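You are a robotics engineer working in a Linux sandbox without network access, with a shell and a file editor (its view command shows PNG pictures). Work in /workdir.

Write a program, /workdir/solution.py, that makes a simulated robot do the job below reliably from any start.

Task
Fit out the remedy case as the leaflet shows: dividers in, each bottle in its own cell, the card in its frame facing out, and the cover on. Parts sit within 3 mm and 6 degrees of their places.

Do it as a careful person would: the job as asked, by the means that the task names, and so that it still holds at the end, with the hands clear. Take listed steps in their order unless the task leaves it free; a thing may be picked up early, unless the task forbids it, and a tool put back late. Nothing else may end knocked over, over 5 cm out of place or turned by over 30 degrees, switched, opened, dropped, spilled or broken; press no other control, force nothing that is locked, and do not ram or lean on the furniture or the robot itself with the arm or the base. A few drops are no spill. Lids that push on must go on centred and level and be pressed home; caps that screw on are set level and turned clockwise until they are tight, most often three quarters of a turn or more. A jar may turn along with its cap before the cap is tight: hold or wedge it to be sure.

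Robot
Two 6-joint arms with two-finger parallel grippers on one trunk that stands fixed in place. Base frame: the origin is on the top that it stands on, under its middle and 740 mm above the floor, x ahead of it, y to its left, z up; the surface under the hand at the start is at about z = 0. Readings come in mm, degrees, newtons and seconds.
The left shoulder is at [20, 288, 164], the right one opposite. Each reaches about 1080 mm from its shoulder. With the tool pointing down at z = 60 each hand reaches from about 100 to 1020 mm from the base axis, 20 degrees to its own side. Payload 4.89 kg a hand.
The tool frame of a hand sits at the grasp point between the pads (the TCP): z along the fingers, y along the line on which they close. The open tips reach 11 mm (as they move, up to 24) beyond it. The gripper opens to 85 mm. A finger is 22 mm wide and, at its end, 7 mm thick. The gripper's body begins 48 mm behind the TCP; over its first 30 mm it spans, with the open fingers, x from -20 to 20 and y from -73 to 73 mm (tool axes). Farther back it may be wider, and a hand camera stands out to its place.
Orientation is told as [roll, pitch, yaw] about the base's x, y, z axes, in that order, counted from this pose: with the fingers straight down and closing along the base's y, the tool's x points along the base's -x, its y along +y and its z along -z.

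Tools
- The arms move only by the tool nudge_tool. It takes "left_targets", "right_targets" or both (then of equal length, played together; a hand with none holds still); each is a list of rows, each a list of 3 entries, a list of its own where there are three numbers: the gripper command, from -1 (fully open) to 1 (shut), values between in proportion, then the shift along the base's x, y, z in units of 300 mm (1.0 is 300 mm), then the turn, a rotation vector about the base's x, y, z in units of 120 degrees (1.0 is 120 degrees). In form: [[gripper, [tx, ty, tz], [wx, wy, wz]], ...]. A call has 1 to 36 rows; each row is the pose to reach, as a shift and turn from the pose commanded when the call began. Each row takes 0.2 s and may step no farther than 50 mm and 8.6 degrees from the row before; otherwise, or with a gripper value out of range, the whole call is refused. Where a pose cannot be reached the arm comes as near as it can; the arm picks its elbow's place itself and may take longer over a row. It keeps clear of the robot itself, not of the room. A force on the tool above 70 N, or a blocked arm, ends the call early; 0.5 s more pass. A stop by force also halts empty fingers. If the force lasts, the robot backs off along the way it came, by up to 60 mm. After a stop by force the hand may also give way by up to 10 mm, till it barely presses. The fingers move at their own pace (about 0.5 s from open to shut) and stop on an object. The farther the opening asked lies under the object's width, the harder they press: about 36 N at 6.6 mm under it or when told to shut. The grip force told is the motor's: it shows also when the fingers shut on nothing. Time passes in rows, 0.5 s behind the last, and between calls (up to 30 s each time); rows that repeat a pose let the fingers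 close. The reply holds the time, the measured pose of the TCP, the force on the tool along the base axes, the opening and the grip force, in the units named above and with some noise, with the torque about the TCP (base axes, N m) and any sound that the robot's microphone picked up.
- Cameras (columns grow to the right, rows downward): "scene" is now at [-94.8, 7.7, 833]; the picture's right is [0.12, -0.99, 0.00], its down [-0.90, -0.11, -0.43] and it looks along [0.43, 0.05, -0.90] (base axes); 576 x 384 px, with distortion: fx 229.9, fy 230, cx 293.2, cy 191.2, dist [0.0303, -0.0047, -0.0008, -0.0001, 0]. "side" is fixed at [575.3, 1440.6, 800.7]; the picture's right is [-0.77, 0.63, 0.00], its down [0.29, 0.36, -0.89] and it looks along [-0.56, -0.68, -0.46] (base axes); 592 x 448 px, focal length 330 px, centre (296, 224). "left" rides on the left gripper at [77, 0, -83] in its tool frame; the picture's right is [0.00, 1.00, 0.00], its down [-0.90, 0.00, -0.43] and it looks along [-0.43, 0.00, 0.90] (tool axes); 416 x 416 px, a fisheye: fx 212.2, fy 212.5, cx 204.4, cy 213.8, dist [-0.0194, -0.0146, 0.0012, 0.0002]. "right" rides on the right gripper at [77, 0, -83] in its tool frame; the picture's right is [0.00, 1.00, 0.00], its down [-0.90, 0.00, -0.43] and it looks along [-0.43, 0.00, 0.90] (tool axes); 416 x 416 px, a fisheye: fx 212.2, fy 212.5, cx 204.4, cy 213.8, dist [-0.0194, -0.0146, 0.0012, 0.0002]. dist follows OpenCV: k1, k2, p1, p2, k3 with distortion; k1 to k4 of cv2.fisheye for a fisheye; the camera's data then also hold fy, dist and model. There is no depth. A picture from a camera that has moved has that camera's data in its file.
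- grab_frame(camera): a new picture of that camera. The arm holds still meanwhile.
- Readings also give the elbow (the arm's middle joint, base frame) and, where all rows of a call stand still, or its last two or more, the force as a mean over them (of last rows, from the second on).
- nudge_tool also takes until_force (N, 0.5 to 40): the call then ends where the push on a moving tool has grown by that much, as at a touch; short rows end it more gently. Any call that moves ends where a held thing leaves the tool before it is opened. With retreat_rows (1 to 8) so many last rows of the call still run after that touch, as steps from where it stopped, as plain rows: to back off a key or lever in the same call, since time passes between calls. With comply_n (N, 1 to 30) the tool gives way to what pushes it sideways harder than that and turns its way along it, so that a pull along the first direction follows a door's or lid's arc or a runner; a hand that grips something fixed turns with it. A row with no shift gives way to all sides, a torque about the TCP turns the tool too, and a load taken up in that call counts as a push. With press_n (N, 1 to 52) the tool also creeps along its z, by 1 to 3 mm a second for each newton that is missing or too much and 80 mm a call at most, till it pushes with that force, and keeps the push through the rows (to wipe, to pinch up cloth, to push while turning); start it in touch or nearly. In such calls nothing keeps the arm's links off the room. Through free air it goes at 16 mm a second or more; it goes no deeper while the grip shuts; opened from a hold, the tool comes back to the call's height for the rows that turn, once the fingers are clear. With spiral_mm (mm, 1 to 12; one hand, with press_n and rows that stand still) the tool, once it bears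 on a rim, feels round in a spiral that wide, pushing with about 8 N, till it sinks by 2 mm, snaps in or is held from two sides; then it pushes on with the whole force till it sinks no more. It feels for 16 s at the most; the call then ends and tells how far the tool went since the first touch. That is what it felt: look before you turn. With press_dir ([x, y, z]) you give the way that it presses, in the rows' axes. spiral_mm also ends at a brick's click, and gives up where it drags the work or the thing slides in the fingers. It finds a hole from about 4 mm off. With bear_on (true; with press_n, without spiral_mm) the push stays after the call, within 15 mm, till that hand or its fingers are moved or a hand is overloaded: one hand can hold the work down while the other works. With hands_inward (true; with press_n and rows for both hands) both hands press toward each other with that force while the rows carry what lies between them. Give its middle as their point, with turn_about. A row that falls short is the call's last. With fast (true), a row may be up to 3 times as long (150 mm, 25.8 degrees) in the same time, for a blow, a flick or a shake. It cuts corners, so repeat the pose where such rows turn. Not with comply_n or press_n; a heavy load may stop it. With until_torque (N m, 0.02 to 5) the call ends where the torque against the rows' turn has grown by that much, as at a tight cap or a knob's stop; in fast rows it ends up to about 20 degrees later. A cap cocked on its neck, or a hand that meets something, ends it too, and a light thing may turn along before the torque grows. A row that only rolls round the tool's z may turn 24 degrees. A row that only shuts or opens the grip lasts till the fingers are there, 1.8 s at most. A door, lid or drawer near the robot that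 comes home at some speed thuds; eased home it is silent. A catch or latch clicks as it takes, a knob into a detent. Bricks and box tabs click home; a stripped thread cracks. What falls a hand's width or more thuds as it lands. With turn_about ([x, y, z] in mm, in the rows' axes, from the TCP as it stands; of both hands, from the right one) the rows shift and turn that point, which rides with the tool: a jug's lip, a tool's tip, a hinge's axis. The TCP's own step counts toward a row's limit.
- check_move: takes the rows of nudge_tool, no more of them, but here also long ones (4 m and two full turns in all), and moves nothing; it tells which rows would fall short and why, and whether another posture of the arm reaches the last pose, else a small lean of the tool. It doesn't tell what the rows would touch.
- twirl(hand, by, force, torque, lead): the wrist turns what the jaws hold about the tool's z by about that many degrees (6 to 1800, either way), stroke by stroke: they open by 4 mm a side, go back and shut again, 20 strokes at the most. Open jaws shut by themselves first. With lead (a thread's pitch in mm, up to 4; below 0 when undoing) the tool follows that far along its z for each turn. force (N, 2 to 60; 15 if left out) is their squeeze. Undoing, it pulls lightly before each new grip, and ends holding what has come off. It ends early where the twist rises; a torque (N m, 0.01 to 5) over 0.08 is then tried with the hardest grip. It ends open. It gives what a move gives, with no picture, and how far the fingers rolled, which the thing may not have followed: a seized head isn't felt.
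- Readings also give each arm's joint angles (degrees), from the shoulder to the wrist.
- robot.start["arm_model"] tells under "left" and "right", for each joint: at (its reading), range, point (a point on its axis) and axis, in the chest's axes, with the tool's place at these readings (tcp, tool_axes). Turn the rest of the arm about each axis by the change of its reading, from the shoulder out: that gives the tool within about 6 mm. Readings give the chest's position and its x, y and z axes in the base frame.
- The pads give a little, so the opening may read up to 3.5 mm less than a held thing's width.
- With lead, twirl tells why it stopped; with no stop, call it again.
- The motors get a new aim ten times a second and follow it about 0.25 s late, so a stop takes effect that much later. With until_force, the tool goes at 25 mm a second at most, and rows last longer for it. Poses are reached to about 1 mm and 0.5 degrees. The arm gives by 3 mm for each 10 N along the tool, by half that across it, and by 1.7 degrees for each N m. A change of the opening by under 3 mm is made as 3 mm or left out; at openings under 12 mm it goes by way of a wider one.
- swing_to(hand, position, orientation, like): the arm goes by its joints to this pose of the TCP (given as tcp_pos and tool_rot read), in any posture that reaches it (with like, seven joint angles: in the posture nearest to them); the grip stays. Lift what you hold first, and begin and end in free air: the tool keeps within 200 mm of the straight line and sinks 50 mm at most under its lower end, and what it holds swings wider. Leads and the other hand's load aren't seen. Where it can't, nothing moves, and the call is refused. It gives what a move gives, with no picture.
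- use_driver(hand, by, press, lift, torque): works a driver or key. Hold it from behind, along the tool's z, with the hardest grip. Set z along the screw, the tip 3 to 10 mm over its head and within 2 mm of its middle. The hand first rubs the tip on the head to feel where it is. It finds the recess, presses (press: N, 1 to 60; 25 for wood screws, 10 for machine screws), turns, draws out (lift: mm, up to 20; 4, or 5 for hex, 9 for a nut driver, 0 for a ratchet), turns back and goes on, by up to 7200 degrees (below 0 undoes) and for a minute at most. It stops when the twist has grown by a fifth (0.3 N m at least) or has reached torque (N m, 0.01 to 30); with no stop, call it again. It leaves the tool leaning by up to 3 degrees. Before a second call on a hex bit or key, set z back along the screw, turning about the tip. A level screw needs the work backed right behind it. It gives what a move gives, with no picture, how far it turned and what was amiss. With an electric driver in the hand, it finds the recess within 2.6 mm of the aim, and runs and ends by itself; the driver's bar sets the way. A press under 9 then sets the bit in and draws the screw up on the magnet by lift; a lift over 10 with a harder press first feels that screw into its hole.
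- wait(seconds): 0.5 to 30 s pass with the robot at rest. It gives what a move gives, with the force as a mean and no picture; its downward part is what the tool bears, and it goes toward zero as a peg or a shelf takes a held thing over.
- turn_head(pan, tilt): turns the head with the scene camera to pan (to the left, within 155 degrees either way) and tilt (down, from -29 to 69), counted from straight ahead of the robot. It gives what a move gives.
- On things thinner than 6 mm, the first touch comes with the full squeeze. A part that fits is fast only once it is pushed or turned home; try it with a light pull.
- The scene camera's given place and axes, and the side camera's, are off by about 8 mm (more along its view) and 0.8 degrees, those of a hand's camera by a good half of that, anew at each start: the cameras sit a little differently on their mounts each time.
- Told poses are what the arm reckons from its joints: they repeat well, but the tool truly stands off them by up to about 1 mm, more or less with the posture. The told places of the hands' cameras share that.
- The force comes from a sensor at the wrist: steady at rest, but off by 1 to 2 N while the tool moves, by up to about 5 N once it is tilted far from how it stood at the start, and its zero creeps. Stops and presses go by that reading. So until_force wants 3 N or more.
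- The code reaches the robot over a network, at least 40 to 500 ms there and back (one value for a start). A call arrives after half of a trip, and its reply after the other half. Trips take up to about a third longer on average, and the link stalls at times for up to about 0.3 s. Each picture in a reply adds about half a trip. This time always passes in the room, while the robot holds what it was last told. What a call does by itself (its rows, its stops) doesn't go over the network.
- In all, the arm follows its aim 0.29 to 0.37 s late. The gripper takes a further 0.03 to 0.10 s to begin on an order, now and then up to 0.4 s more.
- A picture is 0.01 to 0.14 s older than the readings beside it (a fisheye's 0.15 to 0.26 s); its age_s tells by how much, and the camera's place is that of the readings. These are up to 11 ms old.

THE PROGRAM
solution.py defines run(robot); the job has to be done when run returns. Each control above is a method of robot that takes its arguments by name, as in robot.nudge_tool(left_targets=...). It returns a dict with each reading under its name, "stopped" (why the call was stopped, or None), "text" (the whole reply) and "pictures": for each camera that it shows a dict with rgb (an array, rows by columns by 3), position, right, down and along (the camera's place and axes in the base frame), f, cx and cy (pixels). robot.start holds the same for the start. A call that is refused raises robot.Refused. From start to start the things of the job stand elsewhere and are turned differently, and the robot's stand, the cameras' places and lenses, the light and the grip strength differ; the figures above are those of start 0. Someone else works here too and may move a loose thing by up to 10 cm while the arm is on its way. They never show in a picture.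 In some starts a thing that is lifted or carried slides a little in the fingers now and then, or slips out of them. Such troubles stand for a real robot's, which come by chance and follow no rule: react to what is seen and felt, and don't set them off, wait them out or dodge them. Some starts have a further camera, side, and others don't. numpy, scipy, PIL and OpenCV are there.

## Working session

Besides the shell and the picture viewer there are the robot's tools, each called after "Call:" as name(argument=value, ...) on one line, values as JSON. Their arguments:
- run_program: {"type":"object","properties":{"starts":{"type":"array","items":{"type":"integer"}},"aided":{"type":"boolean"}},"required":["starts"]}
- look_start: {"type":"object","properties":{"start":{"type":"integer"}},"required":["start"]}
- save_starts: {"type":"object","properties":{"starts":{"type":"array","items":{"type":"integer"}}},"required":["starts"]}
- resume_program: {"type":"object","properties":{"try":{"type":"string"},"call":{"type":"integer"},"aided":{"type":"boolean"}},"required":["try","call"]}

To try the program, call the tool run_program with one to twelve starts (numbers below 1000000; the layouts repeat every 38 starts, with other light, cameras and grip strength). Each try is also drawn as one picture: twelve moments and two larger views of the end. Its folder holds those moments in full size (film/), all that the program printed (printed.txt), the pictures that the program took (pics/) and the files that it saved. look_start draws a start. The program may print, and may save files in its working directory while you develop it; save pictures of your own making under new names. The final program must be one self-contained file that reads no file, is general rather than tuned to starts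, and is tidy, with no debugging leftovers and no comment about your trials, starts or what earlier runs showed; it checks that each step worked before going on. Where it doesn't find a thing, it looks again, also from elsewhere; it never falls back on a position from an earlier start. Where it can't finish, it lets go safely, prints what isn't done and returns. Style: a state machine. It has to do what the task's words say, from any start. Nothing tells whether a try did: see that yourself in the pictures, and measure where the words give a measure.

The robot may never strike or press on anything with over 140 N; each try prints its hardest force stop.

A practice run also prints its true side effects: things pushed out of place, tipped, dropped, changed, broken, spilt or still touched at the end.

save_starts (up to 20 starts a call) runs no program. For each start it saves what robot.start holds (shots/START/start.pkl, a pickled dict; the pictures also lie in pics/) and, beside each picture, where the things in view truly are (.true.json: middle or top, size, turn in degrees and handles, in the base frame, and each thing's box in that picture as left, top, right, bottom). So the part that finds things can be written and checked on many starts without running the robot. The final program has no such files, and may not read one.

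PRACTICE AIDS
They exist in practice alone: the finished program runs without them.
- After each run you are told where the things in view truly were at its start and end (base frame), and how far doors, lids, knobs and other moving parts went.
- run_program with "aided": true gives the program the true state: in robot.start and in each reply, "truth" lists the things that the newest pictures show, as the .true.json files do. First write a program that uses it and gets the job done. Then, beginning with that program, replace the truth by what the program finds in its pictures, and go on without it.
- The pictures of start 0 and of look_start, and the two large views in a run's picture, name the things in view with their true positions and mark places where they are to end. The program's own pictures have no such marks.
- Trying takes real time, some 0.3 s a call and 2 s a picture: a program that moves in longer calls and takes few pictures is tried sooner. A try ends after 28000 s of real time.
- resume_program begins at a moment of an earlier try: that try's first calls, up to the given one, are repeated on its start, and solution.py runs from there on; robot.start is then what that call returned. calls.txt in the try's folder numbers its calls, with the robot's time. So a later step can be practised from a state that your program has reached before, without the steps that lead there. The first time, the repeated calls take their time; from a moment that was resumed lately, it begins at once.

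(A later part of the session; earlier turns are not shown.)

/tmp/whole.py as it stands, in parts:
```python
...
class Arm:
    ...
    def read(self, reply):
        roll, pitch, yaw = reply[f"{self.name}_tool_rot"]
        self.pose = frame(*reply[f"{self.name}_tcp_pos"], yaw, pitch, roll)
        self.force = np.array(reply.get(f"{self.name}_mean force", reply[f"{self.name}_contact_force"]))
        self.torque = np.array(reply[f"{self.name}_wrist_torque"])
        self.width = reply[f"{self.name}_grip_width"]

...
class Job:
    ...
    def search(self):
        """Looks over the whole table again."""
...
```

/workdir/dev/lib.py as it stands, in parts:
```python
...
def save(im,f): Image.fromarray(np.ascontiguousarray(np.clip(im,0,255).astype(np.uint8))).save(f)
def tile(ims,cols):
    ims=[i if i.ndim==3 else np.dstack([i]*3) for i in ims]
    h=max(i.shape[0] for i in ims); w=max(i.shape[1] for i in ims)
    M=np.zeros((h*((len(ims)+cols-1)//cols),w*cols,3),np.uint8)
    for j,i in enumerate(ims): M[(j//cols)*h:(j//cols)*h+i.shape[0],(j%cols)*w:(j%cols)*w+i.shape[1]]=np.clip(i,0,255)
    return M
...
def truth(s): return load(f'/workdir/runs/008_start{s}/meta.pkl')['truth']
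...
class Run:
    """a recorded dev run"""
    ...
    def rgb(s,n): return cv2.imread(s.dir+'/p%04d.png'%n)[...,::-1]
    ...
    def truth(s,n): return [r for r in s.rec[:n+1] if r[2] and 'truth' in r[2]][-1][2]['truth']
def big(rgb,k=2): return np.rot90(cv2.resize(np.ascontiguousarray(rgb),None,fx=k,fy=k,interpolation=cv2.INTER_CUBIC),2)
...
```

```bash
cd /workdir; cat dev/tail.py dev/log.py dev/sumry.py; python3 dev/log.py 030_start55 50 110 | cut -c1-200
```

```text
# ======================================================== development only
import pickle, sys, time, traceback, warnings
warnings.filterwarnings("ignore", "Gimbal")
_LOG = open("log.txt", "w")
_REC = []
def _log(*a):
    _LOG.write(" ".join(str(x) for x in a) + "\n"); _LOG.flush()
def _six(T):
    if T is None: return None
    return np.round(np.r_[T[:3, 3], Rotation.from_matrix(T[:3, :3]).as_euler("xyz", degrees=True)], 1).tolist()
class _Spy:
    def __init__(s, robot):
        s.r, s.start, s.Refused, s.n, s.job, s.truth = robot, robot.start, robot.Refused, 0, None, {}
        _REC.append(("start", {}, {k: v for k, v in robot.start.items() if k != "pictures"}))
    def __getattr__(s, name):
        def call(**kw):
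            s.n += 1
            try:
                reply = getattr(s.r, name)(**kw)
            except s.r.Refused as e:
                _log("  #%d %s REFUSED %s" % (s.n, name, e)); _REC.append((name, kw, None)); raise
            lean = {k: v for k, v in reply.items() if k != "pictures"}
            if reply.get("pictures"):
                lean["pictures"] = {c: {k: v for k, v in p.items() if k != "rgb"} for c, p in reply["pictures"].items()}
                for c, p in reply["pictures"].items():
                    cv2.imwrite("p%04d.png" % s.n, np.ascontiguousarray(p["rgb"][..., ::-1]))
            _REC.append((name, kw, lean))
            h = "left" if "left_targets" in kw else "right"
            if name == "nudge_tool":
                extra = {k: v for k, v in kw.items() if "targets" not in k}
                _log("  #%d %.0fs %s rows %d %s pos %s rot %s F %s T %s w %s %s" % (s.n, reply["time_s"], h[0], len(kw[h + "_targets"]), extra or "", reply[h + "_tcp_pos"], reply[h + "_tool_rot"],
                     reply[h + "_contact_force"], reply[h + "_wrist_torque"], reply[h + "_grip_width"], ("STOP " + reply["stopped"]) if reply["stopped"] else ""),
                     *["%s=%s" % (k, v) for k, v in reply.items() if "sound" in k or "heard" in k or "micro" in k])
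            elif name == "check_move":
                if any("short" in k for k in reply): _log("  #%d check fails: %s" % (s.n, reply["text"][:300].replace("\n", " ")))
            else:
                _log("  #%d %s" % (s.n, name))
            if name == "grab_frame" and "truth" in reply and s.job and s.job.holding:
                a = s.job.arm; near = min(reply["truth"], key=lambda t: norm(apply(a.pose, [0, 0, -30]) - t["centre"]))
                if norm(apply(inv(a.pose), near["centre"])[:2]) < 25: _log("     held", near["name"][:14], np.round(apply(inv(a.pose), near["centre"]), 1).tolist(), "tilt", near["tilt"])
            if "truth" in reply:
                for i, t in enumerate(reply["truth"]):
                    if "divider" in t["name"]: continue
                    old = s.truth.get(t["name"])
                    own = s.job and s.job.holding and norm(s.job.arm.pose[:2, 3] - t["centre"][:2]) < 40 and t["centre"][2] > 30 and "case" not in t["name"]
                    if old and not own and norm(np.subtract(old["centre"], t["centre"])) > 1.8:
                        _log("     TRUTH %s %s yaw %s -> %s yaw %s tilt %s" % (t["name"], old["centre"], old["yaw"], t["centre"], t["yaw"], t["tilt"]))
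                    s.truth[t["name"]] = t
            return reply
        return call
_fit_model = fit_model
def fit_model(views, models, pose, *a, **k):
    fit = _fit_model(views, models, pose, *a, **k)
    f = sys._getframe(1)
    while f.f_code.co_name in ("<listcomp>", "best_fit", "fit_case", "<genexpr>"): f = f.f_back
    _log("     fit %s q %.2f n %d at %s moved %s" % (f.f_code.co_name, fit.quality, fit.count, _six(fit.pose), _six(inv(pose) @ fit.pose)))
    return fit
def _trace(name):
    inner = getattr(Job, name)
    def outer(self):
        t = time.process_time()
        _log("%s %s" % (name.upper(), self.part.name if self.part and name != "choose" else ""))
        _STATES.append((self.arm.robot.n, name, pickle.dumps(_state(self))))
        step = inner(self)
        if time.process_time() - t > 6: _log("     cpu %.1f" % (time.process_time() - t))
        if name == "check" and STOP_AFTER and self.part.name == STOP_AFTER: return Step.DONE
        return step
    setattr(Job, name, outer)
_STATES = []
def _state(job):
    sc = job.scene
    return dict(parts=[{k: v for k, v in vars(p).items() if k not in ("looks", "body", "boxes")} for p in sc.parts],
                scene={k: v for k, v in vars(sc).items() if k not in ("parts", "card", "cover", "bottles")},
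                arms=[{k: v for k, v in vars(a).items() if k != "robot"} for a in job.arms], arm=job.arms.index(job.arm),
                part=sc.parts.index(job.part) if job.part else None,
                job={k: v for k, v in vars(job).items() if k not in ("arms", "arm", "scene", "part")})
def _restore(job, st):
    for p, d in zip(job.scene.parts, st["parts"]): vars(p).update({k: v for k, v in d.items() if k in ("pose", "fitted", "tries", "in_rack", "origin") or k not in vars(p)})
    vars(job.scene).update(st["scene"])
    for a, d in zip(job.arms, st["arms"]): vars(a).update(d)
    job.arm = job.arms[st["arm"]]; job.part = job.scene.parts[st["part"]] if st["part"] is not None else None
    vars(job).update(st["job"])
for _s in Step:
    if _s is not Step.DONE: _trace(_s.name.lower())
STOP_AFTER = None
RESUME = None
#OPTIONS
def run(robot):
    t0 = time.time(); job = None
    if RESUME:
        n, name, blob = RESUME
        robot.start.update({k: v for k, v in RESUME_START.items() if k not in robot.start})
    spy = _Spy(robot)
    try:
        job = spy.job = Job(spy)
        if RESUME:
            spy.n = n; _restore(job, pickle.loads(blob)); step = Step[name.upper()]
            while step is not Step.DONE: step = getattr(job, step.name.lower())()
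        else:
            job.run()
    except Exception:
        _log(traceback.format_exc()); print(traceback.format_exc()[-600:])
    pickle.dump((_REC, _STATES), open("rec.pkl", "wb"))
    print("calls", spy.n, "real %.0f cpu %.0f" % (time.time() - t0, time.process_time()), "tries", "".join(str(min(p.tries, 9)) for p in job.scene.parts))
"""log.py RUN [from] [to] [regex]: a run's log without repeats"""
import sys,re
lines=open(f'/workdir/runs/{sys.argv[1]}/log.txt').read().split('\n')
a=int(sys.argv[2]) if len(sys.argv)>2 else 0; b=int(sys.argv[3]) if len(sys.argv)>3 else 10**6
pat=sys.argv[4] if len(sys.argv)>4 else '.'
n=0; fails=0
for l in lines:
    m=re.match(r'\s+#(\d+)',l)
    if m: n=int(m.group(1))
    if not a<=n<=b or not re.search(pat,l): continue
    if 'check fails' in l:
        fails+=1
        if fails>2: continue
        l=l[:170]
    elif fails>2: print('  (%d failed checks)'%fails); fails=0
    else: fails=0
    if 'grab_frame' in l and pat=='.': l=l.split()[0]+' pic'
    print(re.sub(r'\.0\b','',l.replace(', ',',').replace("{'until_force': ","uf").strip())[:230])
"""sumry.py RUN...: one line a part"""
import sys,re
for run in sys.argv[1:]:
    print('==',run); cur=None; out=[]
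    n=0
    for l in open(f'/workdir/runs/{run}/log.txt'):
        m=re.match(r'\s+#(\d+)',l)
        if m: n=int(m.group(1))
        m=re.match(r'([A-Z_]+) ?(.*)',l)
        if m and m.group(1)!='CHOOSE':
            if m.group(2)!=cur: cur=m.group(2); out.append('\n%s #%d:'%(''.join(w[:3] for w in cur.split()[:3] if w!='bottle'),n))
            out.append(' '+m.group(1)[:2])
        elif 'STOP' in l: out.append('(%s)'%re.search(r'pos \[[^,]*,[^,]*, ([^\]]*)\]',l).group(1))
        elif 'TRUTH' in l and 'case' not in l:
            m=re.search(r'TRUTH (\w+).*?\[(.*?)\].*?\[(.*?)\].*tilt (.*)',l); a,b=eval(m.group(2)),eval(m.group(3))
            if a[2]<53 and b[2]<53: out.append(' <%s %d,%d t%s>'%(m.group(1),b[0]-a[0],b[1]-a[1],m.group(4)))
        elif 'Error' in l or 'REFUSED' in l: out.append(' !'+l.strip()[:100])
    print(''.join(out).strip())
#50 114s l rows 10  pos [369.3,446.3,160] rot [-0.2,31,113.2] F [0.8,-0.2,0.4] T [0.08,0.04,-0.03] w 85.2
#51 115s l rows 3  pos [369.2,446.3,159.9] rot [-0.2,31,113.7] F [1,0.3,0.7] T [0.03,0.08,-0.05] w 21.2
#52 pic
fit see_rack q 0.92 n 409 at [306,410.7,0,0,0,-66.4] moved [-1.5,0.2,0,0,0,-0]
fit see_part q 0.96 n 102 at [372.3,438.9,6,0,0,-66.4] moved [0.6,0,0,0,0,0]
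GRASP long divider 1
#53 118s l rows 5  pos [368.4,446.3,72.4] rot [-0.1,31.1,113.7] F [0.9,-0.7,0.7] T [0.15,0.05,0.01] w 21.2
#54 120s l rows 7 uf6} pos [369,446.9,43.1] rot [-0.2,31,113.7] F [1.2,-0.3,1] T [0.13,0.11,-0.03] w 21.2
#55 122s l rows 3  pos [369,446.9,43.1] rot [0.4,31,114] F [1.4,-0.1,0.6] T [0.05,0.13,-0.04] w 4
#56 pic
held long divider [3.3,-0.6,-22.6] tilt 0
fit see_hold q 0.78 n 94 at [372.3,438.9,6,-0.3,-0,-66.4] moved [-0.1,-0,0,0,0,-0.2]
CARRY long divider 1
#57 126s l rows 10  pos [369.2,446.8,166.8] rot [0.4,31.1,114] F [1.1,0.1,0.4] T [0.05,0.1,-0.05] w 4
#59 129s l rows 11  pos [304.5,153.4,166.9] rot [-0.2,30.9,92.9] F [1.1,0.1,0.1] T [0.03,0.09,-0.06] w 4
#60 pic
held long divider [3.5,0,-22.3] tilt 0
fit see_case q 0.92 n 354 at [284.4,130,0,0,0,-87.5] moved [-0.4,0.5,0,0,0,-0]
INSERT long divider 1
#62 132s l rows 4  pos [349.5,141.6,99.4] rot [0.1,31.1,92.5] F [0.6,0.1,0.4] T [0.06,0.02,0] w 4
#63 136s l rows 19 uf14} pos [350.3,142,85.2] rot [0.1,31,92.6] F [0.7,-0.1,1.5] T [0.02,0.03,-0.02] w 4 STOP stopped in row 15 (left hand): the force on the tool changed by as much as was asked; the 
#64 138s l rows 6  pos [305.7,139.4,90] rot [0.1,31,93.1] F [0.9,0.1,0.9] T [0.1,0.04,-0.03] w 4
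#65 pic
held long divider [3.6,-0.9,-22.4] tilt 0
fit see_hold q 0.77 n 150 at [306.2,131.2,52.8,0,0,-87.3] moved [-0.4,0.2,0,0,0,-0.1]
fit see_hold q 0.78 n 148 at [306.2,131.2,52.8,0,0,-87.3] moved [-0.4,0.2,0,0,0,-0.1]
fit see_case q 0.88 n 381 at [284.3,130.2,0,0,0,-87.4] moved [-0.3,-0.1,0,0,0,0.1]
#66 140s l rows 2  pos [305.9,139.1,90.1] rot [-0.1,29.1,93] F [0.7,-0.3,0.9] T [0.12,0.03,-0.01] w 4
#67 148s l rows 36 uf8} pos [306.3,139.7,77.1] rot [-0.1,29.1,93.1] F [0.7,-0.2,0.6] T [0.1,0.05,0.01] w 4
#68 153s l rows 22 uf8} pos [305.8,136.8,71.9] rot [0.3,30.8,93.1] F [0.6,0.3,0.5] T [0.04,0.03,-0.03] w 4
TRUTH walnut remedy case [281,129,24] yaw -87 -> [280,127,24] yaw -87 tilt 0
#69 154s l rows 2  pos [305.9,136.8,72.8] rot [0.3,30.8,93.1] F [0.7,-0.2,0.8] T [0.13,0.06,-0.03] w 4
#70 156s l rows 26 uf14} pos [305.4,137.1,65.7] rot [0.1,31.3,92.9] F [0.6,-0.3,1.7] T [0.07,0.01,-0.02] w 0 STOP stopped in row 6 (left hand): the held thing left the tool; the commanded pose is now 
#71 157s l rows 2  pos [305.4,137.2,66.4] rot [0,31.2,92.9] F [1.2,0.5,1.3] T [0.07,0.08,-0.05] w 0 STOP stopped in row 2 (left hand): the held thing left the tool; the commanded pose is now the measu
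#72 160s l rows 26 uf14} pos [305.7,137.4,65.5] rot [0,31.2,92.9] F [1.9,0.7,2.8] T [0.1,0.05,-0.03] w 0 STOP stopped in row 7 (left hand): the force on the tool changed by as much as was asked; the c
#73 161s l rows 2  pos [304.5,137.4,65.6] rot [0.2,30.8,93] F [0.8,-0.5,1.2] T [0.09,0.03,0] w 0
#74 163s l rows 26 uf14} pos [305,137.2,65.6] rot [0.2,31.1,93] F [1.5,-0.7,3.6] T [0.05,0.03,-0.03] w 0 STOP stopped in row 8 (left hand): the force on the tool changed by as much as was asked; the c
RECOVER long divider 1
#75 165s l rows 3  pos [303.9,137.4,64.4] rot [0.2,31,93] F [1.1,-0.4,0.7] T [0.14,0.07,-0.05] w 20.8
#76 167s l rows 4  pos [303.4,137.5,158.8] rot [0.2,31,93] F [0.9,0,0.4] T [0.06,0.06,-0.05] w 20.8
CHOOSE
SEARCH long divider 1
#78 171s l rows 16  pos [329.9,280,329.6] rot [-0.1,10,0] F [0.1,0,0.3] T [0.01,0,0.01] w 20.8
#79 pic
#81 174s l rows 7  pos [470.8,279.4,300.2] rot [-0.2,-0.2,0] F [-0.2,0.4,0.6] T [-0.09,-0.04,0.01] w 20.8
#82 pic
#84 178s l rows 9  pos [470.1,59.4,300] rot [0.1,0.3,0.1] F [0.2,0.1,0.7] T [-0.01,0.02,0.01] w 20.8
#85 pic
#87 181s l rows 7  pos [330.4,60,330.3] rot [0.1,9.9,0.1] F [0.1,0,-0.3] T [0.03,0.02,0.01] w 20.8
#88 pic
#90 185s l rows 13  pos [449.7,286,600.2] rot [-0.1,0,0.1] F [-0.1,-0.2,0] T [0.04,-0.02,0] w 20.8
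#92 189s r rows 11  pos [329.6,-330.1,330] rot [0.2,10,0.2] F [0,-0.9,2.6] T [0.13,-0.03,-0.04] w 85.2
#93 pic
#95 192s r rows 7  pos [470.1,-329.9,300.1] rot [0.1,0,0.2] F [-0.5,-0.6,1.3] T [0.07,-0.07,-0.01] w 85.2
#96 pic
#98 195s r rows 8  pos [469.8,-129.6,300.4] rot [0,0,0.2] F [0,-0.5,1.1] T [0.07,-0.01,0] w 85.2
#99 pic
#101 198s r rows 7  pos [330.2,-129.9,330] rot [-0.2,10,0.1] F [0,-0.5,0.3] T [0.07,-0.01,-0.02] w 85.2
#102 pic
fit see_case q 0.77 n 3261 at [283.6,127.3,0,0,0,-87.5] moved [0.8,-0.8,0,0,0,-0.1]
fit see_rack q 0.77 n 2249 at [306.7,409.5,0,0,0,-66.5] moved [1.4,0.2,0,0,0,-0]
CHOOSE
APPROACH long divider 1
#104 206s r rows 12  pos [449.4,-286.5,599.4] rot [0.1,0,0.1] F [0,-0.4,0.3] T [0.05,0.01,0] w 85.2
#106 211s l rows 19  pos [372.6,437.9,159.9] rot [-0.1,0.2,113.6] F [0.3,-0.4,0.4] T [0.05,0.03,0.01] w 20.8
#107 213s l rows 3  pos [372.6,437.9,160] rot [-0.1,0.2,113.6] F [0.3,-0.5,0.6] T [0.07,0.02,0.01] w 38
#108 pic
#110 216s l rows 5  pos [322.3,416.1,159.4] rot [-0.1,0.2,113.6] F [0.3,0.5,0.5] T [-0.07,0.03,0.01] w 38
```

```bash
cd /workdir; python3 dev/log.py 030_start50 30 125 | cut -c1-200
```

```text
#30 44s r rows 10  pos [331.7,68.6,155.2] rot [0,0.1,-46.7] F [1.1,0.4,0.1] T [-0.05,0.16,-0.01] w 85.3
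#31 pic
#33 49s r rows 17  pos [327.8,159.5,230.3] rot [0,0.1,53.1] F [0.9,-0.5,-0.1] T [0.08,0.12,0] w 85.3
#34 pic
#36 54s r rows 17  pos [237.5,139.6,154.9] rot [0,0.3,153.1] F [0.3,-0.4,-0.2] T [0.07,0.06,-0.01] w 85.3
#37 pic
fit calibrate q 0.90 n 1735 at [294.3,109.8,0,0,0,85.8] moved [-2,-3.2,0,0,0,-0.1]
fit calibrate q 0.90 n 1735 at [294.3,109.8,0,0,0,85.8] moved [-0,0,0,0,0,0]
fit calibrate q 0.96 n 1732 at [294.3,109.8,0,0,0,-94.2] moved [0,0,0,0,0,0]
#39 62s r rows 24  pos [450,-286.2,599.9] rot [-0.2,-0.1,0.2] F [0.3,0.3,0] T [-0.03,0.06,0] w 85.3
#41 68s l rows 21  pos [253.5,65.7,154.9] rot [0.1,0.1,-132.7] F [0.5,-0.9,0.5] T [0.12,0.07,-0.01] w 85.3
#42 pic
#44 73s l rows 17  pos [344.7,77.4,229.8] rot [-0.1,-0.2,-32.9] F [-0.6,-0.2,0.1] T [0.02,-0.09,0] w 85.3
#45 pic
#47 78s l rows 17  pos [317.7,164.9,155.2] rot [-0.1,0.1,67.2] F [-0.2,-0.8,0.6] T [0.1,-0.04,0.01] w 85.3
#48 pic
fit calibrate q 0.96 n 1714 at [294,109.7,0,0,0,-94.6] moved [0.1,-0.3,0,0,0,-0.4]
fit calibrate q 0.96 n 1716 at [294,109.7,0,0,0,-94.6] moved [-0,-0,0,0,0,0]
fit calibrate q 0.91 n 1709 at [294,109.7,0,0,0,85.4] moved [-0,0,0,0,0,0]
fit find_cover q 0.62 n 2454 at [486.6,148.8,0,0,0,93.1] moved [0.4,-0.7,0,0,0,3.1]
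fit find_cover q 0.62 n 2453 at [486.6,148.8,0,0,0,93.1] moved [0.4,-0.7,0,0,0,-2.9]
fit find_cover q 0.62 n 2449 at [486.6,148.8,0,0,0,93.1] moved [0.4,-0.7,0,0,0,0.1]
fit see_rack q 0.90 n 2668 at [360.9,364,0,0,0,-94] moved [-1.9,1.3,0,0,0,-1]
fit see_rack q 0.70 n 2684 at [324.9,366.1,0,0,0,86.2] moved [1.5,-0.3,0,0,0,-0.8]
fit see_rack q 0.63 n 2825 at [357.8,319.4,0,0,0,-93.9] moved [-7.7,2.1,0,0,0,5.1]
fit see_rack q 0.54 n 2386 at [329.3,428.9,0,0,0,85.8] moved [1.5,-4.9,0,0,0,-7.2]
fit see_rack q 0.50 n 2368 at [329.4,433.8,0,0,0,-93.8] moved [1.2,4.8,0,0,0,-6.8]
fit see_rack q 0.22 n 2475 at [546.2,-50,0,0,0,-86.4] moved [4.6,-1.3,0,0,0,-2.4]
cpu 41.9
CHOOSE
APPROACH long divider 1
#50 111s l rows 9  pos [432.8,366,160] rot [-0.1,24,85.9] F [-0.7,-0.5,-0.2] T [0.05,-0.09,0.02] w 85.3
#51 113s l rows 3  pos [432.8,366,159.9] rot [-0.1,24,85.9] F [-0.6,-0.5,-0.2] T [0.02,-0.09,0.03] w 21.2
#52 pic
fit see_rack q 0.92 n 451 at [361.4,365.5,0,0,0,-94.2] moved [-1.5,0.5,0,0,0,-0.2]
fit see_part q 0.95 n 126 at [433.3,359.9,6,0,0,-94.1] moved [0.4,0.1,0,0,0,0.1]
GRASP long divider 1
#53 115s l rows 5  pos [433.7,367.1,72.1] rot [-0.1,24.1,85.9] F [0.3,-0.3,-0.3] T [0.01,0.06,-0.02] w 21.2
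#54 118s l rows 7 uf6} pos [434,366.8,43.6] rot [-0.1,24,85.9] F [-0.7,-0.1,-0.1] T [-0.01,-0.08,0.03] w 21.2
#55 120s l rows 3  pos [434,366.8,43.6] rot [-0.1,24,85.9] F [-1.2,-0.2,-0.6] T [-0.02,-0.15,0.07] w 4
#56 pic
held long divider [2.6,-0.4,-22.5] tilt 0
fit see_hold q 0.85 n 80 at [433.6,360.2,6,0.1,0,-94.1] moved [-0.3,-0,0,0,0,-0.1]
CARRY long divider 1
#57 123s l rows 10  pos [434.2,366.7,167.6] rot [-0.1,24,85.9] F [-0.6,-0.1,0] T [0.01,-0.08,0.01] w 4
#59 126s l rows 10  pos [317.8,128.4,167.9] rot [0,24,85.4] F [-0.5,0.3,0.3] T [-0.01,-0.05,0.02] w 4
#60 pic
held long divider [3,0.3,-22.6] tilt 0
fit see_case q 0.89 n 347 at [294.9,109.9,0,0,0,-94.6] moved [-0.2,0.8,0,0,0,-0]
INSERT long divider 1
#62 129s l rows 4  pos [361.1,110.8,99.9] rot [0,24,85.4] F [-1.3,0.6,0.2] T [-0.07,-0.16,0.07] w 4
#63 132s l rows 19 uf14} pos [361.9,111,85.6] rot [0,24.1,85.4] F [-0.8,-0.1,1.1] T [-0.06,-0.14,0.09] w 4 STOP stopped in row 15 (left hand): the force on the tool changed by as much as was asked; th
#64 134s l rows 6  pos [316.9,114.8,90.7] rot [0,24,85.4] F [0.1,-0.4,-0.2] T [0.05,0.02,-0.01] w 4
#65 pic
held long divider [2.6,0.4,-22.6] tilt 0
fit see_hold q 0.87 n 82 at [316.5,108,53.1,-0,0.1,-95] moved [0.2,0.2,0,0,0,-0.3]
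fit see_hold q 0.85 n 82 at [316.5,108,53.1,-0,0.1,-95] moved [0.2,0.2,0,0,0,-0.3]
fit see_case q 0.93 n 409 at [294.7,110.3,0,0,0,-94.6] moved [-0.4,-0.1,0,0,0,0.1]
#66 136s l rows 2  pos [316.8,115.6,90.4] rot [0,22.4,85.9] F [0,-0.6,-0.3] T [0.06,0,0] w 4
#67 145s l rows 36 uf8} pos [316.6,116,77.7] rot [0.2,21.9,85.9] F [0,0.2,-0.6] T [-0.05,-0.06,0.03] w 4
#68 150s l rows 22 uf8} pos [315.7,113.4,72.2] rot [0.1,23.9,85.8] F [-0.3,-0.1,0.1] T [0.05,-0.09,0.01] w 4
#69 151s l rows 2  pos [316.4,113.5,72.7] rot [0.1,23.9,85.8] F [-1,0,0] T [0.01,-0.13,0.06] w 4
#70 157s l rows 26 uf14} pos [316.6,113.5,45.7] rot [0,24.1,85.7] F [-0.3,-0.4,0.6] T [-0.02,0.07,-0.01] w 4 STOP stopped in row 25 (left hand): the force on the tool changed by as much as was asked; 
RELEASE long divider 1
#71 159s l rows 3  pos [316.6,113.5,45.7] rot [-0.1,24.1,85.7] F [0.1,-0.6,-0.3] T [0.05,0.03,0.01] w 16.9
#72 161s l rows 6  pos [316.3,113.6,159.5] rot [0,24.1,85.7] F [-0.2,-0.2,-0.8] T [-0.04,-0.03,0] w 16.9
CHECK long divider 1
#73 pic
fit see_case q 0.91 n 352 at [294.7,109.4,0,0,0,-94.7] moved [-1.2,0.1,0,0,0,-0.2]
fit offset_in_case q 0.95 n 130 at [316.9,106.4,8,0,0,-94.7] moved [1.2,0.3,0,0,0,0]
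CHOOSE
APPROACH long divider 2
#75 166s l rows 10  pos [397.9,369.2,160.5] rot [-0.2,23.9,85.7] F [0.2,-0.1,-0.4] T [-0.03,0.02,-0.02] w 16.9
#76 167s l rows 3  pos [397.8,369.2,160.5] rot [-0.2,23.8,85.7] F [0,-0.3,-0.4] T [-0.01,0,0.01] w 20.9
#77 pic
fit see_rack q 0.53 n 312 at [359.5,365.5,0,0,0,-94.6] moved [0.1,-2,0,0,0,-0.4]
fit see_rack q 0.53 n 312 at [359.5,365.5,0,0,0,-94.6] moved [0.1,-2,0,0,0,-0.4]
fit see_rack q 0.53 n 312 at [359.5,365.5,0,0,0,-94.6] moved [0.6,-3.6,0,0,0,1.4]
fit see_rack q 0.54 n 326 at [323.4,368.5,0,0,0,-94.4] moved [2.2,0.3,0,0,0,-4.4]
fit see_part q 0.48 n 81 at [359.3,365.8,6,0,0,-94.4] moved [0,0,0,0,0,-0.1]
CHOOSE
APPROACH long divider 2
#79 171s l rows 4  pos [360,372.7,159.2] rot [-0.2,23.9,85.7] F [0.1,0.2,0.1] T [-0.02,0.02,-0.02] w 20.9
#80 173s l rows 3  pos [360.1,372.7,159.3] rot [-0.2,23.8,85.7] F [0.1,0.2,0.2] T [-0.02,0.01,-0.01] w 20.9
#81 pic
fit see_rack q 0.64 n 307 at [323.5,367.8,0,0,0,-94.5] moved [0.7,0.1,0,0,0,-0.1]
fit see_part q 0.71 n 104 at [359.4,365.8,6,0,0,-94.4] moved [-0.7,0,0,0,0,0]
GRASP long divider 2
#82 175s l rows 5  pos [359.3,372.2,72.7] rot [0,24.1,85.7] F [-0.9,-0.2,0.3] T [0.03,-0.12,0.06] w 20.9
#83 178s l rows 7 uf6} pos [360.1,372.8,43.4] rot [0,24,85.7] F [-0.8,-0.4,-0.1] T [0.03,-0.1,0.05] w 20.9
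#84 180s l rows 3  pos [360,372.9,43.6] rot [0,24,85.7] F [-1.2,-0.2,0.1] T [0,-0.12,0.06] w 4
#85 pic
held short divider [1.6,-0.6,-22.9] tilt 0
fit see_hold q 0.72 n 82 at [359.4,364.7,6,0,0,-94.7] moved [1.3,0,0,0,0,-0.4]
CARRY long divider 2
#86 183s l rows 10  pos [360,373.2,167.5] rot [0,24,85.7] F [-0.3,-0.5,-0.2] T [0.05,-0.04,0] w 4
#88 186s l rows 10  pos [274,133.6,167.4] rot [0,24,85.7] F [-0.7,0.3,-0.7] T [-0.09,-0.09,0.03] w 4
#89 pic
held short divider [3,-0.6,-25.4] tilt 1
fit see_case q 0.94 n 469 at [294.9,108.9,0,0,0,-94.7] moved [0.5,0.2,0,0,0,0.1]
INSERT long divider 2
#91 189s l rows 4  pos [230.2,122.5,99.8] rot [0,24,85.7] F [0.2,-0.1,-0.2] T [0,0.03,-0.02] w 4
#92 192s l rows 19 uf14} pos [230.8,122.3,88.6] rot [0.1,24.3,85.8] F [0,-0.2,1.7] T [0.04,-0.02,0] w 4 STOP stopped in row 12 (left hand): the force on the tool changed by as much as was asked; the c
#93 194s l rows 6  pos [273.2,119.1,93.4] rot [0.1,23.8,85.8] F [-0.9,-0.6,-0.2] T [0.05,-0.11,0.04] w 4
#94 pic
held short divider [3.4,-0.4,-25.2] tilt 1
fit see_hold q 0.74 n 84 at [272.8,108.9,52.7,-0,0.5,-94.8] moved [2.2,0.4,0,0,0,-0.1]
fit see_hold q 0.74 n 86 at [272.6,106.7,52.7,-0,0.5,-94.8] moved [4.3,0.4,0,0,0,-0.1]
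fit see_case q 0.87 n 454 at [294.6,109.2,0,0,0,-94.6] moved [-0.3,-0.4,0,0,0,0]
#95 196s l rows 2  pos [273.8,122.8,93.2] rot [0.1,25.5,85.7] F [-1.2,-0.2,-0.2] T [0,-0.16,0.07] w 4
#96 204s l rows 36 uf8} pos [273.2,123.9,79.7] rot [0.1,26,85.7] F [0.1,0.2,-0.5] T [-0.05,0.02,-0.01] w 4
#97 210s l rows 22 uf8} pos [273.2,127,75.1] rot [0.1,24.5,85.7] F [-0.8,-0.2,-0.2] T [0.01,-0.1,0.05] w 4
#98 211s l rows 2  pos [273.2,125.8,75.9] rot [0.1,24.5,85.7] F [-0.5,-0.3,0.3] T [0.05,-0.06,0.02] w 4
#99 217s l rows 26 uf14} pos [273.5,126.2,48.6] rot [-0.1,24.3,85.7] F [-0.1,0.3,0.4] T [0,-0.02,0.01] w 4 STOP stopped in row 25 (left hand): the force on the tool changed by as much as was asked; th
RELEASE long divider 2
#100 218s l rows 3  pos [273.5,126.2,48.5] rot [-0.1,24.3,85.7] F [-0.2,0.2,-0.5] T [-0.07,-0.01,0.01] w 16.9
#101 220s l rows 5  pos [272.6,126.4,160.2] rot [-0.2,24.3,85.7] F [-0.6,-0.3,-0.4] T [0.02,-0.08,0.03] w 16.9
CHECK long divider 2
#102 pic
fit see_case q 0.95 n 453 at [294.9,108.8,0,0,0,-94.6] moved [2.5,0.3,0,0,0,0]
fit offset_in_case q 0.68 n 126 at [273,110.4,8,0,0,-94.6] moved [0.1,0,0,0,0,-0]
CHOOSE
APPROACH short divider 1
#104 225s l rows 10  pos [323.7,374.3,159.9] rot [0,24.2,85.3] F [-0.1,-0.5,0] T [0.07,-0.02,0.02] w 16.9
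#105 227s l rows 3  pos [323.8,374.3,159.9] rot [0,24.2,85.3] F [-0.4,-0.5,0.2] T [0.07,-0.07,0.02] w 20.9
#106 pic
fit see_rack q 0.42 n 212 at [322.1,368.1,0,0,0,-94.4] moved [-0.2,-1.3,0,0,0,0.1]
fit see_rack q 0.42 n 212 at [322.1,368.1,0,0,0,-94.4] moved [-0.2,-1.3,0,0,0,0.1]
fit see_rack q 0.41 n 212 at [322.1,368.1,0,0,0,-94.4] moved [1,-2.1,0,0,0,-1.4]
fit see_rack q 0.35 n 253 at [320.1,341.4,0,0,0,-94.4] moved [2.6,-1.7,0,0,0,-4.4]
fit see_part q 0.97 n 72 at [322.3,368.2,6,0,0,-94.5] moved [-0.1,0.1,0,0,0,-0.2]
GRASP short divider 1
#107 230s l rows 5  pos [322.4,374.9,72.4] rot [0,24,85.3] F [-0.2,0.2,0.9] T [0.02,-0.03,0.01] w 20.9
#108 233s l rows 7 uf6} pos [323,375,43.4] rot [0.1,23.9,85.3] F [-0.1,0.1,-0.1] T [-0.03,-0.01,0] w 20.9
#109 234s l rows 3  pos [323,375,43.4] rot [0.1,23.8,85.3] F [-0.5,0.3,0.1] T [-0.04,-0.05,0.02] w 4
#110 pic
held short divider [2.2,0.4,-22.4] tilt 0
fit see_hold q 0.98 n 60 at [322.5,368.4,6,-0.1,0.2,-95] moved [-0.2,0.2,0,0,0,-0.2]
CARRY short divider 1
#111 238s l rows 10  pos [322.5,375.1,167.3] rot [0.1,23.9,85.3] F [-0.2,-0.2,-0.2] T [0.01,-0.03,-0.01] w 4
#113 242s l rows 15  pos [315.5,107.8,167.2] rot [0.2,23.9,-4.3] F [-0.3,-1.1,0.8] T [0.12,-0.15,-0.09] w 4
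#114 pic
held short divider [1.7,-0.4,-22.4] tilt 0
fit see_case q 0.85 n 557 at [294.4,108,0,0,0,-94.6] moved [0.8,-0.4,0,0,0,0]
INSERT short divider 1
#116 245s l rows 5  pos [294,20.2,99.2] rot [0.2,23.9,-4.3] F [-0.1,-0.6,0.9] T [0.05,-0.12,-0.05] w 4
#117 248s l rows 19 uf14} pos [294.7,20.4,88] rot [0.2,24,-4.3] F [-0.7,-0.7,1.6] T [0.06,-0.1,-0.06] w 4 STOP stopped in row 13 (left hand): the force on the tool changed by as much as was asked; the
#118 251s l rows 8  pos [300.7,107.2,93.1] rot [0,23.9,-4.3] F [-0.9,-0.8,0.2] T [0.08,-0.2,-0.06] w 4
#119 pic
held short divider [3.6,0.3,-24.8] tilt 0
fit see_hold q 0.89 n 60 at [294.2,107.3,53.1,0.2,0.1,175.3] moved [-0.2,0.2,0,0,0,-0.1]
fit see_hold q 0.89 n 60 at [294.2,107.3,53.1,0.2,0.1,175.3] moved [-0.2,0.2,0,0,0,-0.1]
fit see_case q 0.80 n 569 at [294.4,108.6,0,0,0,-94.7] moved [-0.6,-0.1,0,0,0,-0.1]
#120 253s l rows 2  pos [300.3,108.1,93.4] rot [0,21.9,-4.3] F [0.2,-1.6,-0.4] T [0.18,-0.02,-0.09] w 4
#121 261s l rows 36 uf8} pos [301,108.5,79.8] rot [-0.2,21.2,-4.2] F [-0.9,-1.3,-0.3] T [0.06,-0.16,-0.04] w 4
#122 266s l rows 22 uf8} pos [298.4,108.3,74.9] rot [0.3,24,-4.1] F [-0.2,-0.8,0.2] T [0.1,-0.23,-0.09] w 4
TRUTH walnut remedy case [290,109,24] yaw -94 -> [288,110,24] yaw -94 tilt 0
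#123 268s l rows 2  pos [299.4,108.2,75.8] rot [0.3,24.1,-4.1] F [-0.1,-0.9,0.2] T [0.09,-0.1,-0.09] w 4
#124 271s l rows 26 uf14} pos [299.4,109.1,63] rot [0.3,24.2,-4.1] F [-1.4,-1.7,1.5] T [0.02,-0.11,-0.05] w 4 STOP stopped in row 15 (left hand): the force on the tool changed by as much as was asked;
#125 272s l rows 2  pos [298.3,109.2,64] rot [-0.3,23.6,-4.4] F [0.1,-1.4,-1] T [0.19,-0.21,-0.11] w 4
```

```bash
cd /workdir/dev; cat > t58.py <<'E'
from lib import *
r=Run('030_start50')
ims=[big(r.rgb(n),2) for n in (52,77,81,106)]
save(tile(ims,2),'/workdir/v/a.png')
for n in (52,77):
    print([ (t['name'],t['centre'],t['yaw'],t['tilt']) for t in r.truth(n) if 'divider' in t['name'] or 'card' in t['name'] or 'rack' in t['name']])
E
python3 t58.py
```

```text
[('long divider', [397.0, 363.0, 22.0], -94.0, 0), ('long divider', [433.0, 361.0, 22.0], -94.0, 0), ('short divider', [289.0, 370.0, 22.0], -94.0, 0), ('short divider', [325.0, 368.0, 22.0], -94.0, 0), ('short divider', [361.0, 365.0, 22.0], -94.0, 0)]
[('long divider', [399.0, 363.0, 22.0], -94.0, 8), ('long divider', [316.0, 107.0, 24.0], -94.0, 0), ('short divider', [289.0, 370.0, 22.0], -94.0, 8), ('short divider', [325.0, 368.0, 22.0], -94.0, 8), ('short divider', [361.0, 365.0, 22.0], -94.0, 8)]
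```

View /workdir/v/a.png

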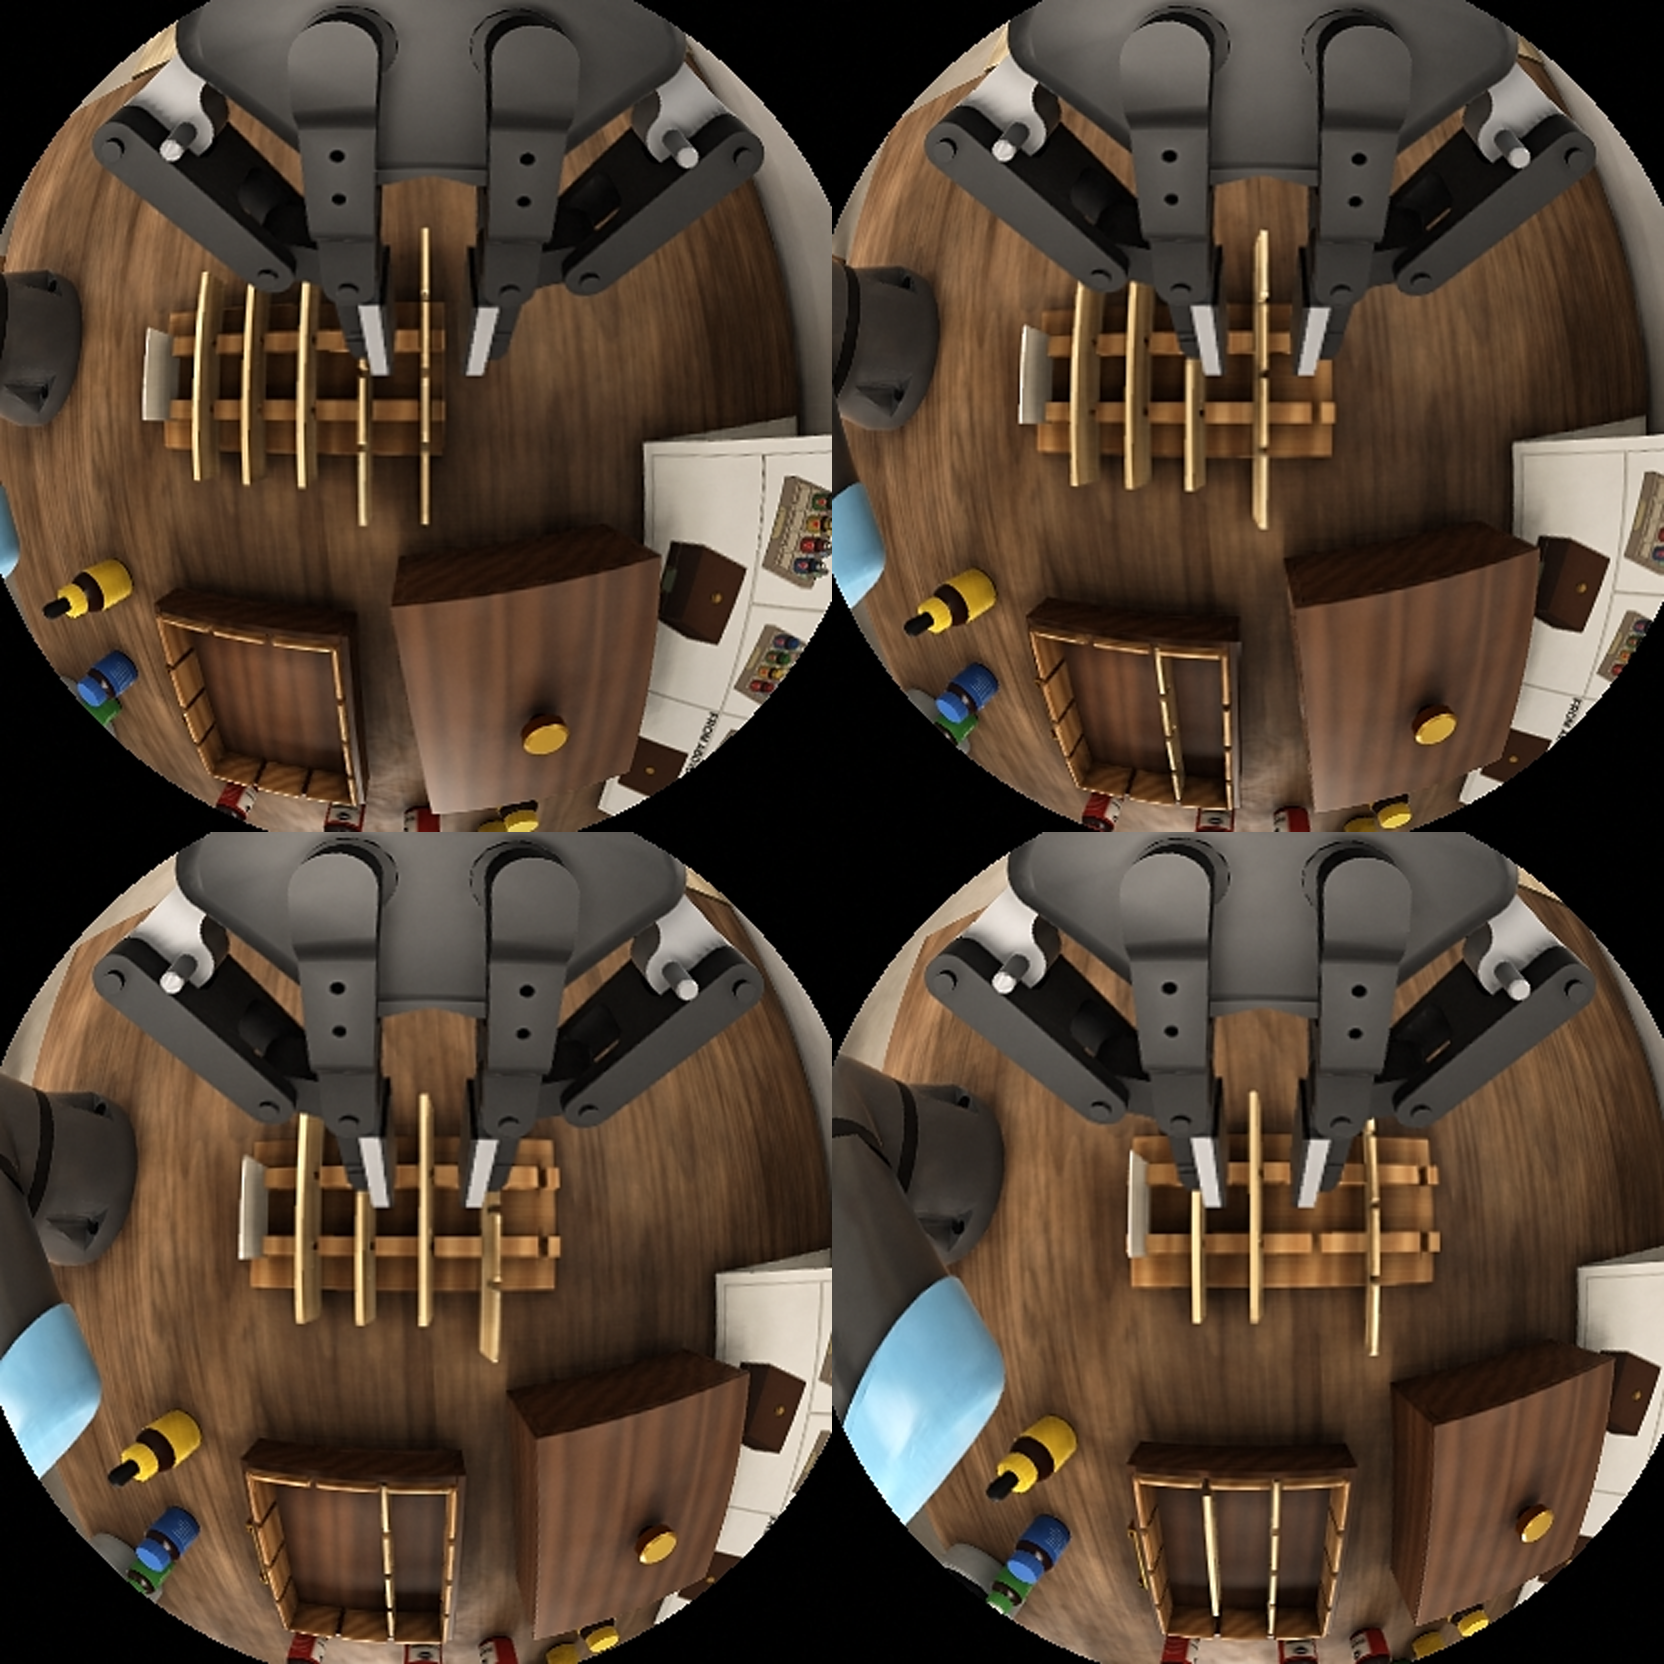

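```bash
cd /workdir; cat dev/events.py; cat > dev/t59.py <<'E'
import glob,re,os,collections
tot=collections.Counter(); n=0
for f in sorted(glob.glob('/workdir/runs/*/log.txt')):
    run=f.split('/')[-2]
    L=open(f).read().split('\n'); st=None; prev=None
    if not any(l.startswith('SURVEY') for l in L): continue
    out=[]
    for i,l in enumerate(L):
        m=re.match(r'([A-Z_]+) ?(.*)',l)
        if m: 
            st=m.groups()
            if st[0]=='CARRY': tot[st[1].split()[-1] if 'divider' not in st[1] else 'divider']+=1
        if 'left the tool' in l and (prev is None or i-prev>6):
            p=re.search(r'#(\d+).*pos \[(.*?)\]',l); out.append('%s/%s #%s z%s'%(st[1].replace(' bottle',''),st[0][:3],p.group(1),p.group(2).split(',')[2]))
        if 'left the tool' in l: prev=i
    n+=1
    if out: print(run,'; '.join(out))
print(n,tot)
E
python3 dev/t59.py
```

```text
"""events.py RUNNO: slides, slips and moves"""
import sys; sys.path.insert(0,'/workdir/dev')
from lib import *
for d in sorted(glob.glob(f'/workdir/runs/{sys.argv[1]}_start*'),key=lambda d:int(d.split('start')[1])):
    r=Run(os.path.basename(d)); out=[]; names=[p.name for p in make_parts()]; parts=make_parts(); first={}
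    sts=[(n,name,pickle.loads(b)) for n,name,b in r.states]
    for k,(n,name,st) in enumerate(sts):
        if name=='carry' and sts[k-1][1]=='grasp': hold=st['job']['hold']
        if name=='release' and st['part']!=17:
            p=parts[st['part']]; dz=(st['arms'][st['arm']]['pose']@inv(hold))[2,3]-p.home[2,3]
            if abs(dz)>2: out.append('slid %s %.1f #%d'%(names[st['part']],dz,n))
        if k and name=='choose' and sts[k-1][1] in('carry','insert'): out.append('LOST %s #%d'%(names[st['part']],n))
        poses={nm:q['pose'] for nm,q in zip(names,st['parts']) if not q['fitted'] and (name=='grasp' or nm!=names[st['part'] or 0]) and 'bottle' in nm or nm=='cover' and not st['job']['holding'] and not q['fitted'] and name not in('check',)}
        poses.update(case=st['scene']['case'],rack=st['scene']['rack'])
        for nm,T in poses.items():
            if T is None: continue
            if nm in first and norm(first[nm][:2,3]-T[:2,3])>12: out.append('moved %s %s #%d'%(nm,(T-first[nm])[:2,3].round(0),n))
            first[nm]=T
    print(d.split('start')[1],'; '.join(out))
015_start5 red pill/CAR #438 z 118.2
020_start17 cover/CAR #452 z 146.6
020_start32 blue pill/CAR #335 z 117.9
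021_start3 blue pill/CAR #345 z 208.4
021_start34 short divider 1/CAR #107 z 83.4
021_start36 green pill/CAR #441 z 208.4
023_start33 cover/CAR #661 z 181.0
023_start5 cover/CAR #680 z 166.6; cover/CAR #720 z 214.8
024_start3 long divider 2/CAR #176 z 105.4; short divider 3/CAR #379 z 96.8
024_start5 short divider 2/CAR #264 z 113.6
025_start3 green spray/CAR #376 z 158.4; red spray/CAR #530 z 143.8
025_start30 short divider 3/CAR #210 z 142.2
025_start36 long divider 2/CAR #82 z 115.7
026_start2 yellow pill/CAR #653 z 208.7
026_start23 green dropper/CAR #313 z 152.0
026_start36 long divider 1/CAR #57 z 167.8
029_start20 long divider 2/CAR #90 z 122.3
029_start3 short divider 2/CAR #140 z 108.1; short divider 2/CAR #182 z 104.2; short divider 2/CAR #224 z 101.1; red dropper/CAR #319 z 178.6
030_start48 blue spray/CAR #343 z 157.7
030_start55 long divider 1/INS #70 z 65.7
030_start58 red dropper/CAR #205 z 155.5
100 Counter({'bottle': 884, 'divider': 539, 'card': 69, 'cover': 51})
```

```bash
cd /workdir/dev; cat t56.py t57.py; ls -la /tmp/close.pkl; cat errs.py
```

```text
"""collects close views of bottles: (run, call, use, colour, kind, picture, camera, screens, table colour, pose)"""
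from lib import *
out=[]
for d in sorted(glob.glob('/workdir/runs/0[23]*')):
    name=os.path.basename(d)
    if name[:3] in ('022','027','028'): continue
    try: r=Run(name)
    except Exception: continue
    if 'left_tcp_pos' not in r.rec[0][2] or r.states[0][0]!=0: continue
    for i,(n,step,blob) in enumerate(r.states[:-1]):
        if step not in ('approach','check'): continue
        st=pickle.loads(blob); k=st['part']
        if not 5<=k<=16: continue
        end=r.states[i+1][0]
        pics=[m for m in range(n+1,end+1) if r.rec[m][0]=='grab_frame']
        if not pics: continue
        m=pics[0]
        try: job=r.job(m); v=r.view(m,job)
        except Exception as e: continue
        part=job.scene.parts[k]
        if part.pose is None or is_lying(part.pose): continue
        ts=[t for t in r.truth(m) if 'bottle' in t['name'] and norm(np.array(t['centre'][:2])-part.pose[:2,3])<6]
        if step=='approach' and not ts and r.states[i+1][1]!='grasp' and name!='030_start47': continue
        v=job.scene.screened(v,[part])
        cam=r.rec[m][1]['camera']
        out.append(dict(run=name,n=m,use=step,colour=part.colour,kind=part.kind,pic=r.rec[m][2]['pictures'][cam],camera=v.camera,screens=v.screens,table=job.arms[cam=='right'].table_colour,pose=part.pose))
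pickle.dump(out,open('/tmp/close.pkl','wb')); print(len(out))
from lib import *
import collections
D=load('/tmp/close.pkl')
def mk(e): return View(dict(e['pic'],rgb=cv2.imread('/workdir/runs/%s/p%04d.png'%(e['run'],e['n']))[...,::-1]),e['camera'],e['screens'],e['table'])
def score(e):
    v=mk(e)
    if e['use']=='check': return slide_bottle(v,Lathe(PROFILES[e['kind']],e['colour']),e['pose'],(5,2))[0],0
    a={k:slide_bottle(v,Lathe(p,e['colour']),e['pose'])[0] for k,p in PROFILES.items()}
    return a.pop(e['kind']),max(a.values())
if __name__=='__main__':
    from multiprocessing import Pool
    R=Pool(2).map(score,D,20); pickle.dump(R,open('/tmp/close_scores.pkl','wb'))
    G=collections.defaultdict(list)
    for e,(a,b) in zip(D,R): G[e['use'],e['colour'],e['kind']].append((a,a-b,e['run'].replace('_start',':'),e['n']))
    for k,v in sorted(G.items()):
        v.sort(); a=np.array([x[:2] for x in v])
        print(k,len(v),np.percentile(a[:,0],[5,50]).round(2),'margin %.2f'%a[:,1].min(),' '.join('%.2f@%s#%d'%(q,r,n) for q,_,r,n in v[:3]))
-rw-r--r-- 1 agent agent 13268954 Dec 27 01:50 /tmp/close.pkl
"""errs.py RUNNO: where the bottles truly stand in their cells at the end (aided runs)"""
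import sys; sys.path.insert(0,'/workdir/dev')
from lib import *
NAMES='yarrow arnica valerian nettle sage chamomile hawthorn juniper skullcap fennel'.split()
def case_of(tr):
    """the case's pose from the dividers' and its own told places"""
    c=[t for t in tr if 'remedy' in t['name']][0]; T=frame(*c['centre'][:2],0,c['yaw'])@frame(0,4)
    return T
def errors(r,n):
    seen={}
    for x in r.rec[:n+1]:
        if x[2] and 'truth' in x[2]:
            for t in x[2]['truth']: seen[t['name'].split()[0] if 'bottle' in t['name'] else t['name']]=t
    T=case_of(list(seen.values())); job=r.job(n)
    if job.scene.case is not None and abs(wrap(yaw_of(job.scene.case)-yaw_of(T)))<1: T=frame(*T[:2,3],0,yaw_of(job.scene.case))
    homes=[p.home[:2,3] for p in job.scene.parts if p.is_bottle]
    return {nm:apply(inv(T),seen[nm]['centre'])[:2]-h for nm,h in zip(NAMES,homes) if nm in seen}
if __name__=='__main__':
    for d in sorted(glob.glob(f'/workdir/runs/{sys.argv[1]}_start*'),key=lambda d:int(d.split('start')[1])):
        r=Run(os.path.basename(d)); e=errors(r,len(r.rec)-1)
        print(d.split('start')[1],' '.join('%.1f'%norm(v) if norm(v)<20 else '-' for v in e.values()))
```

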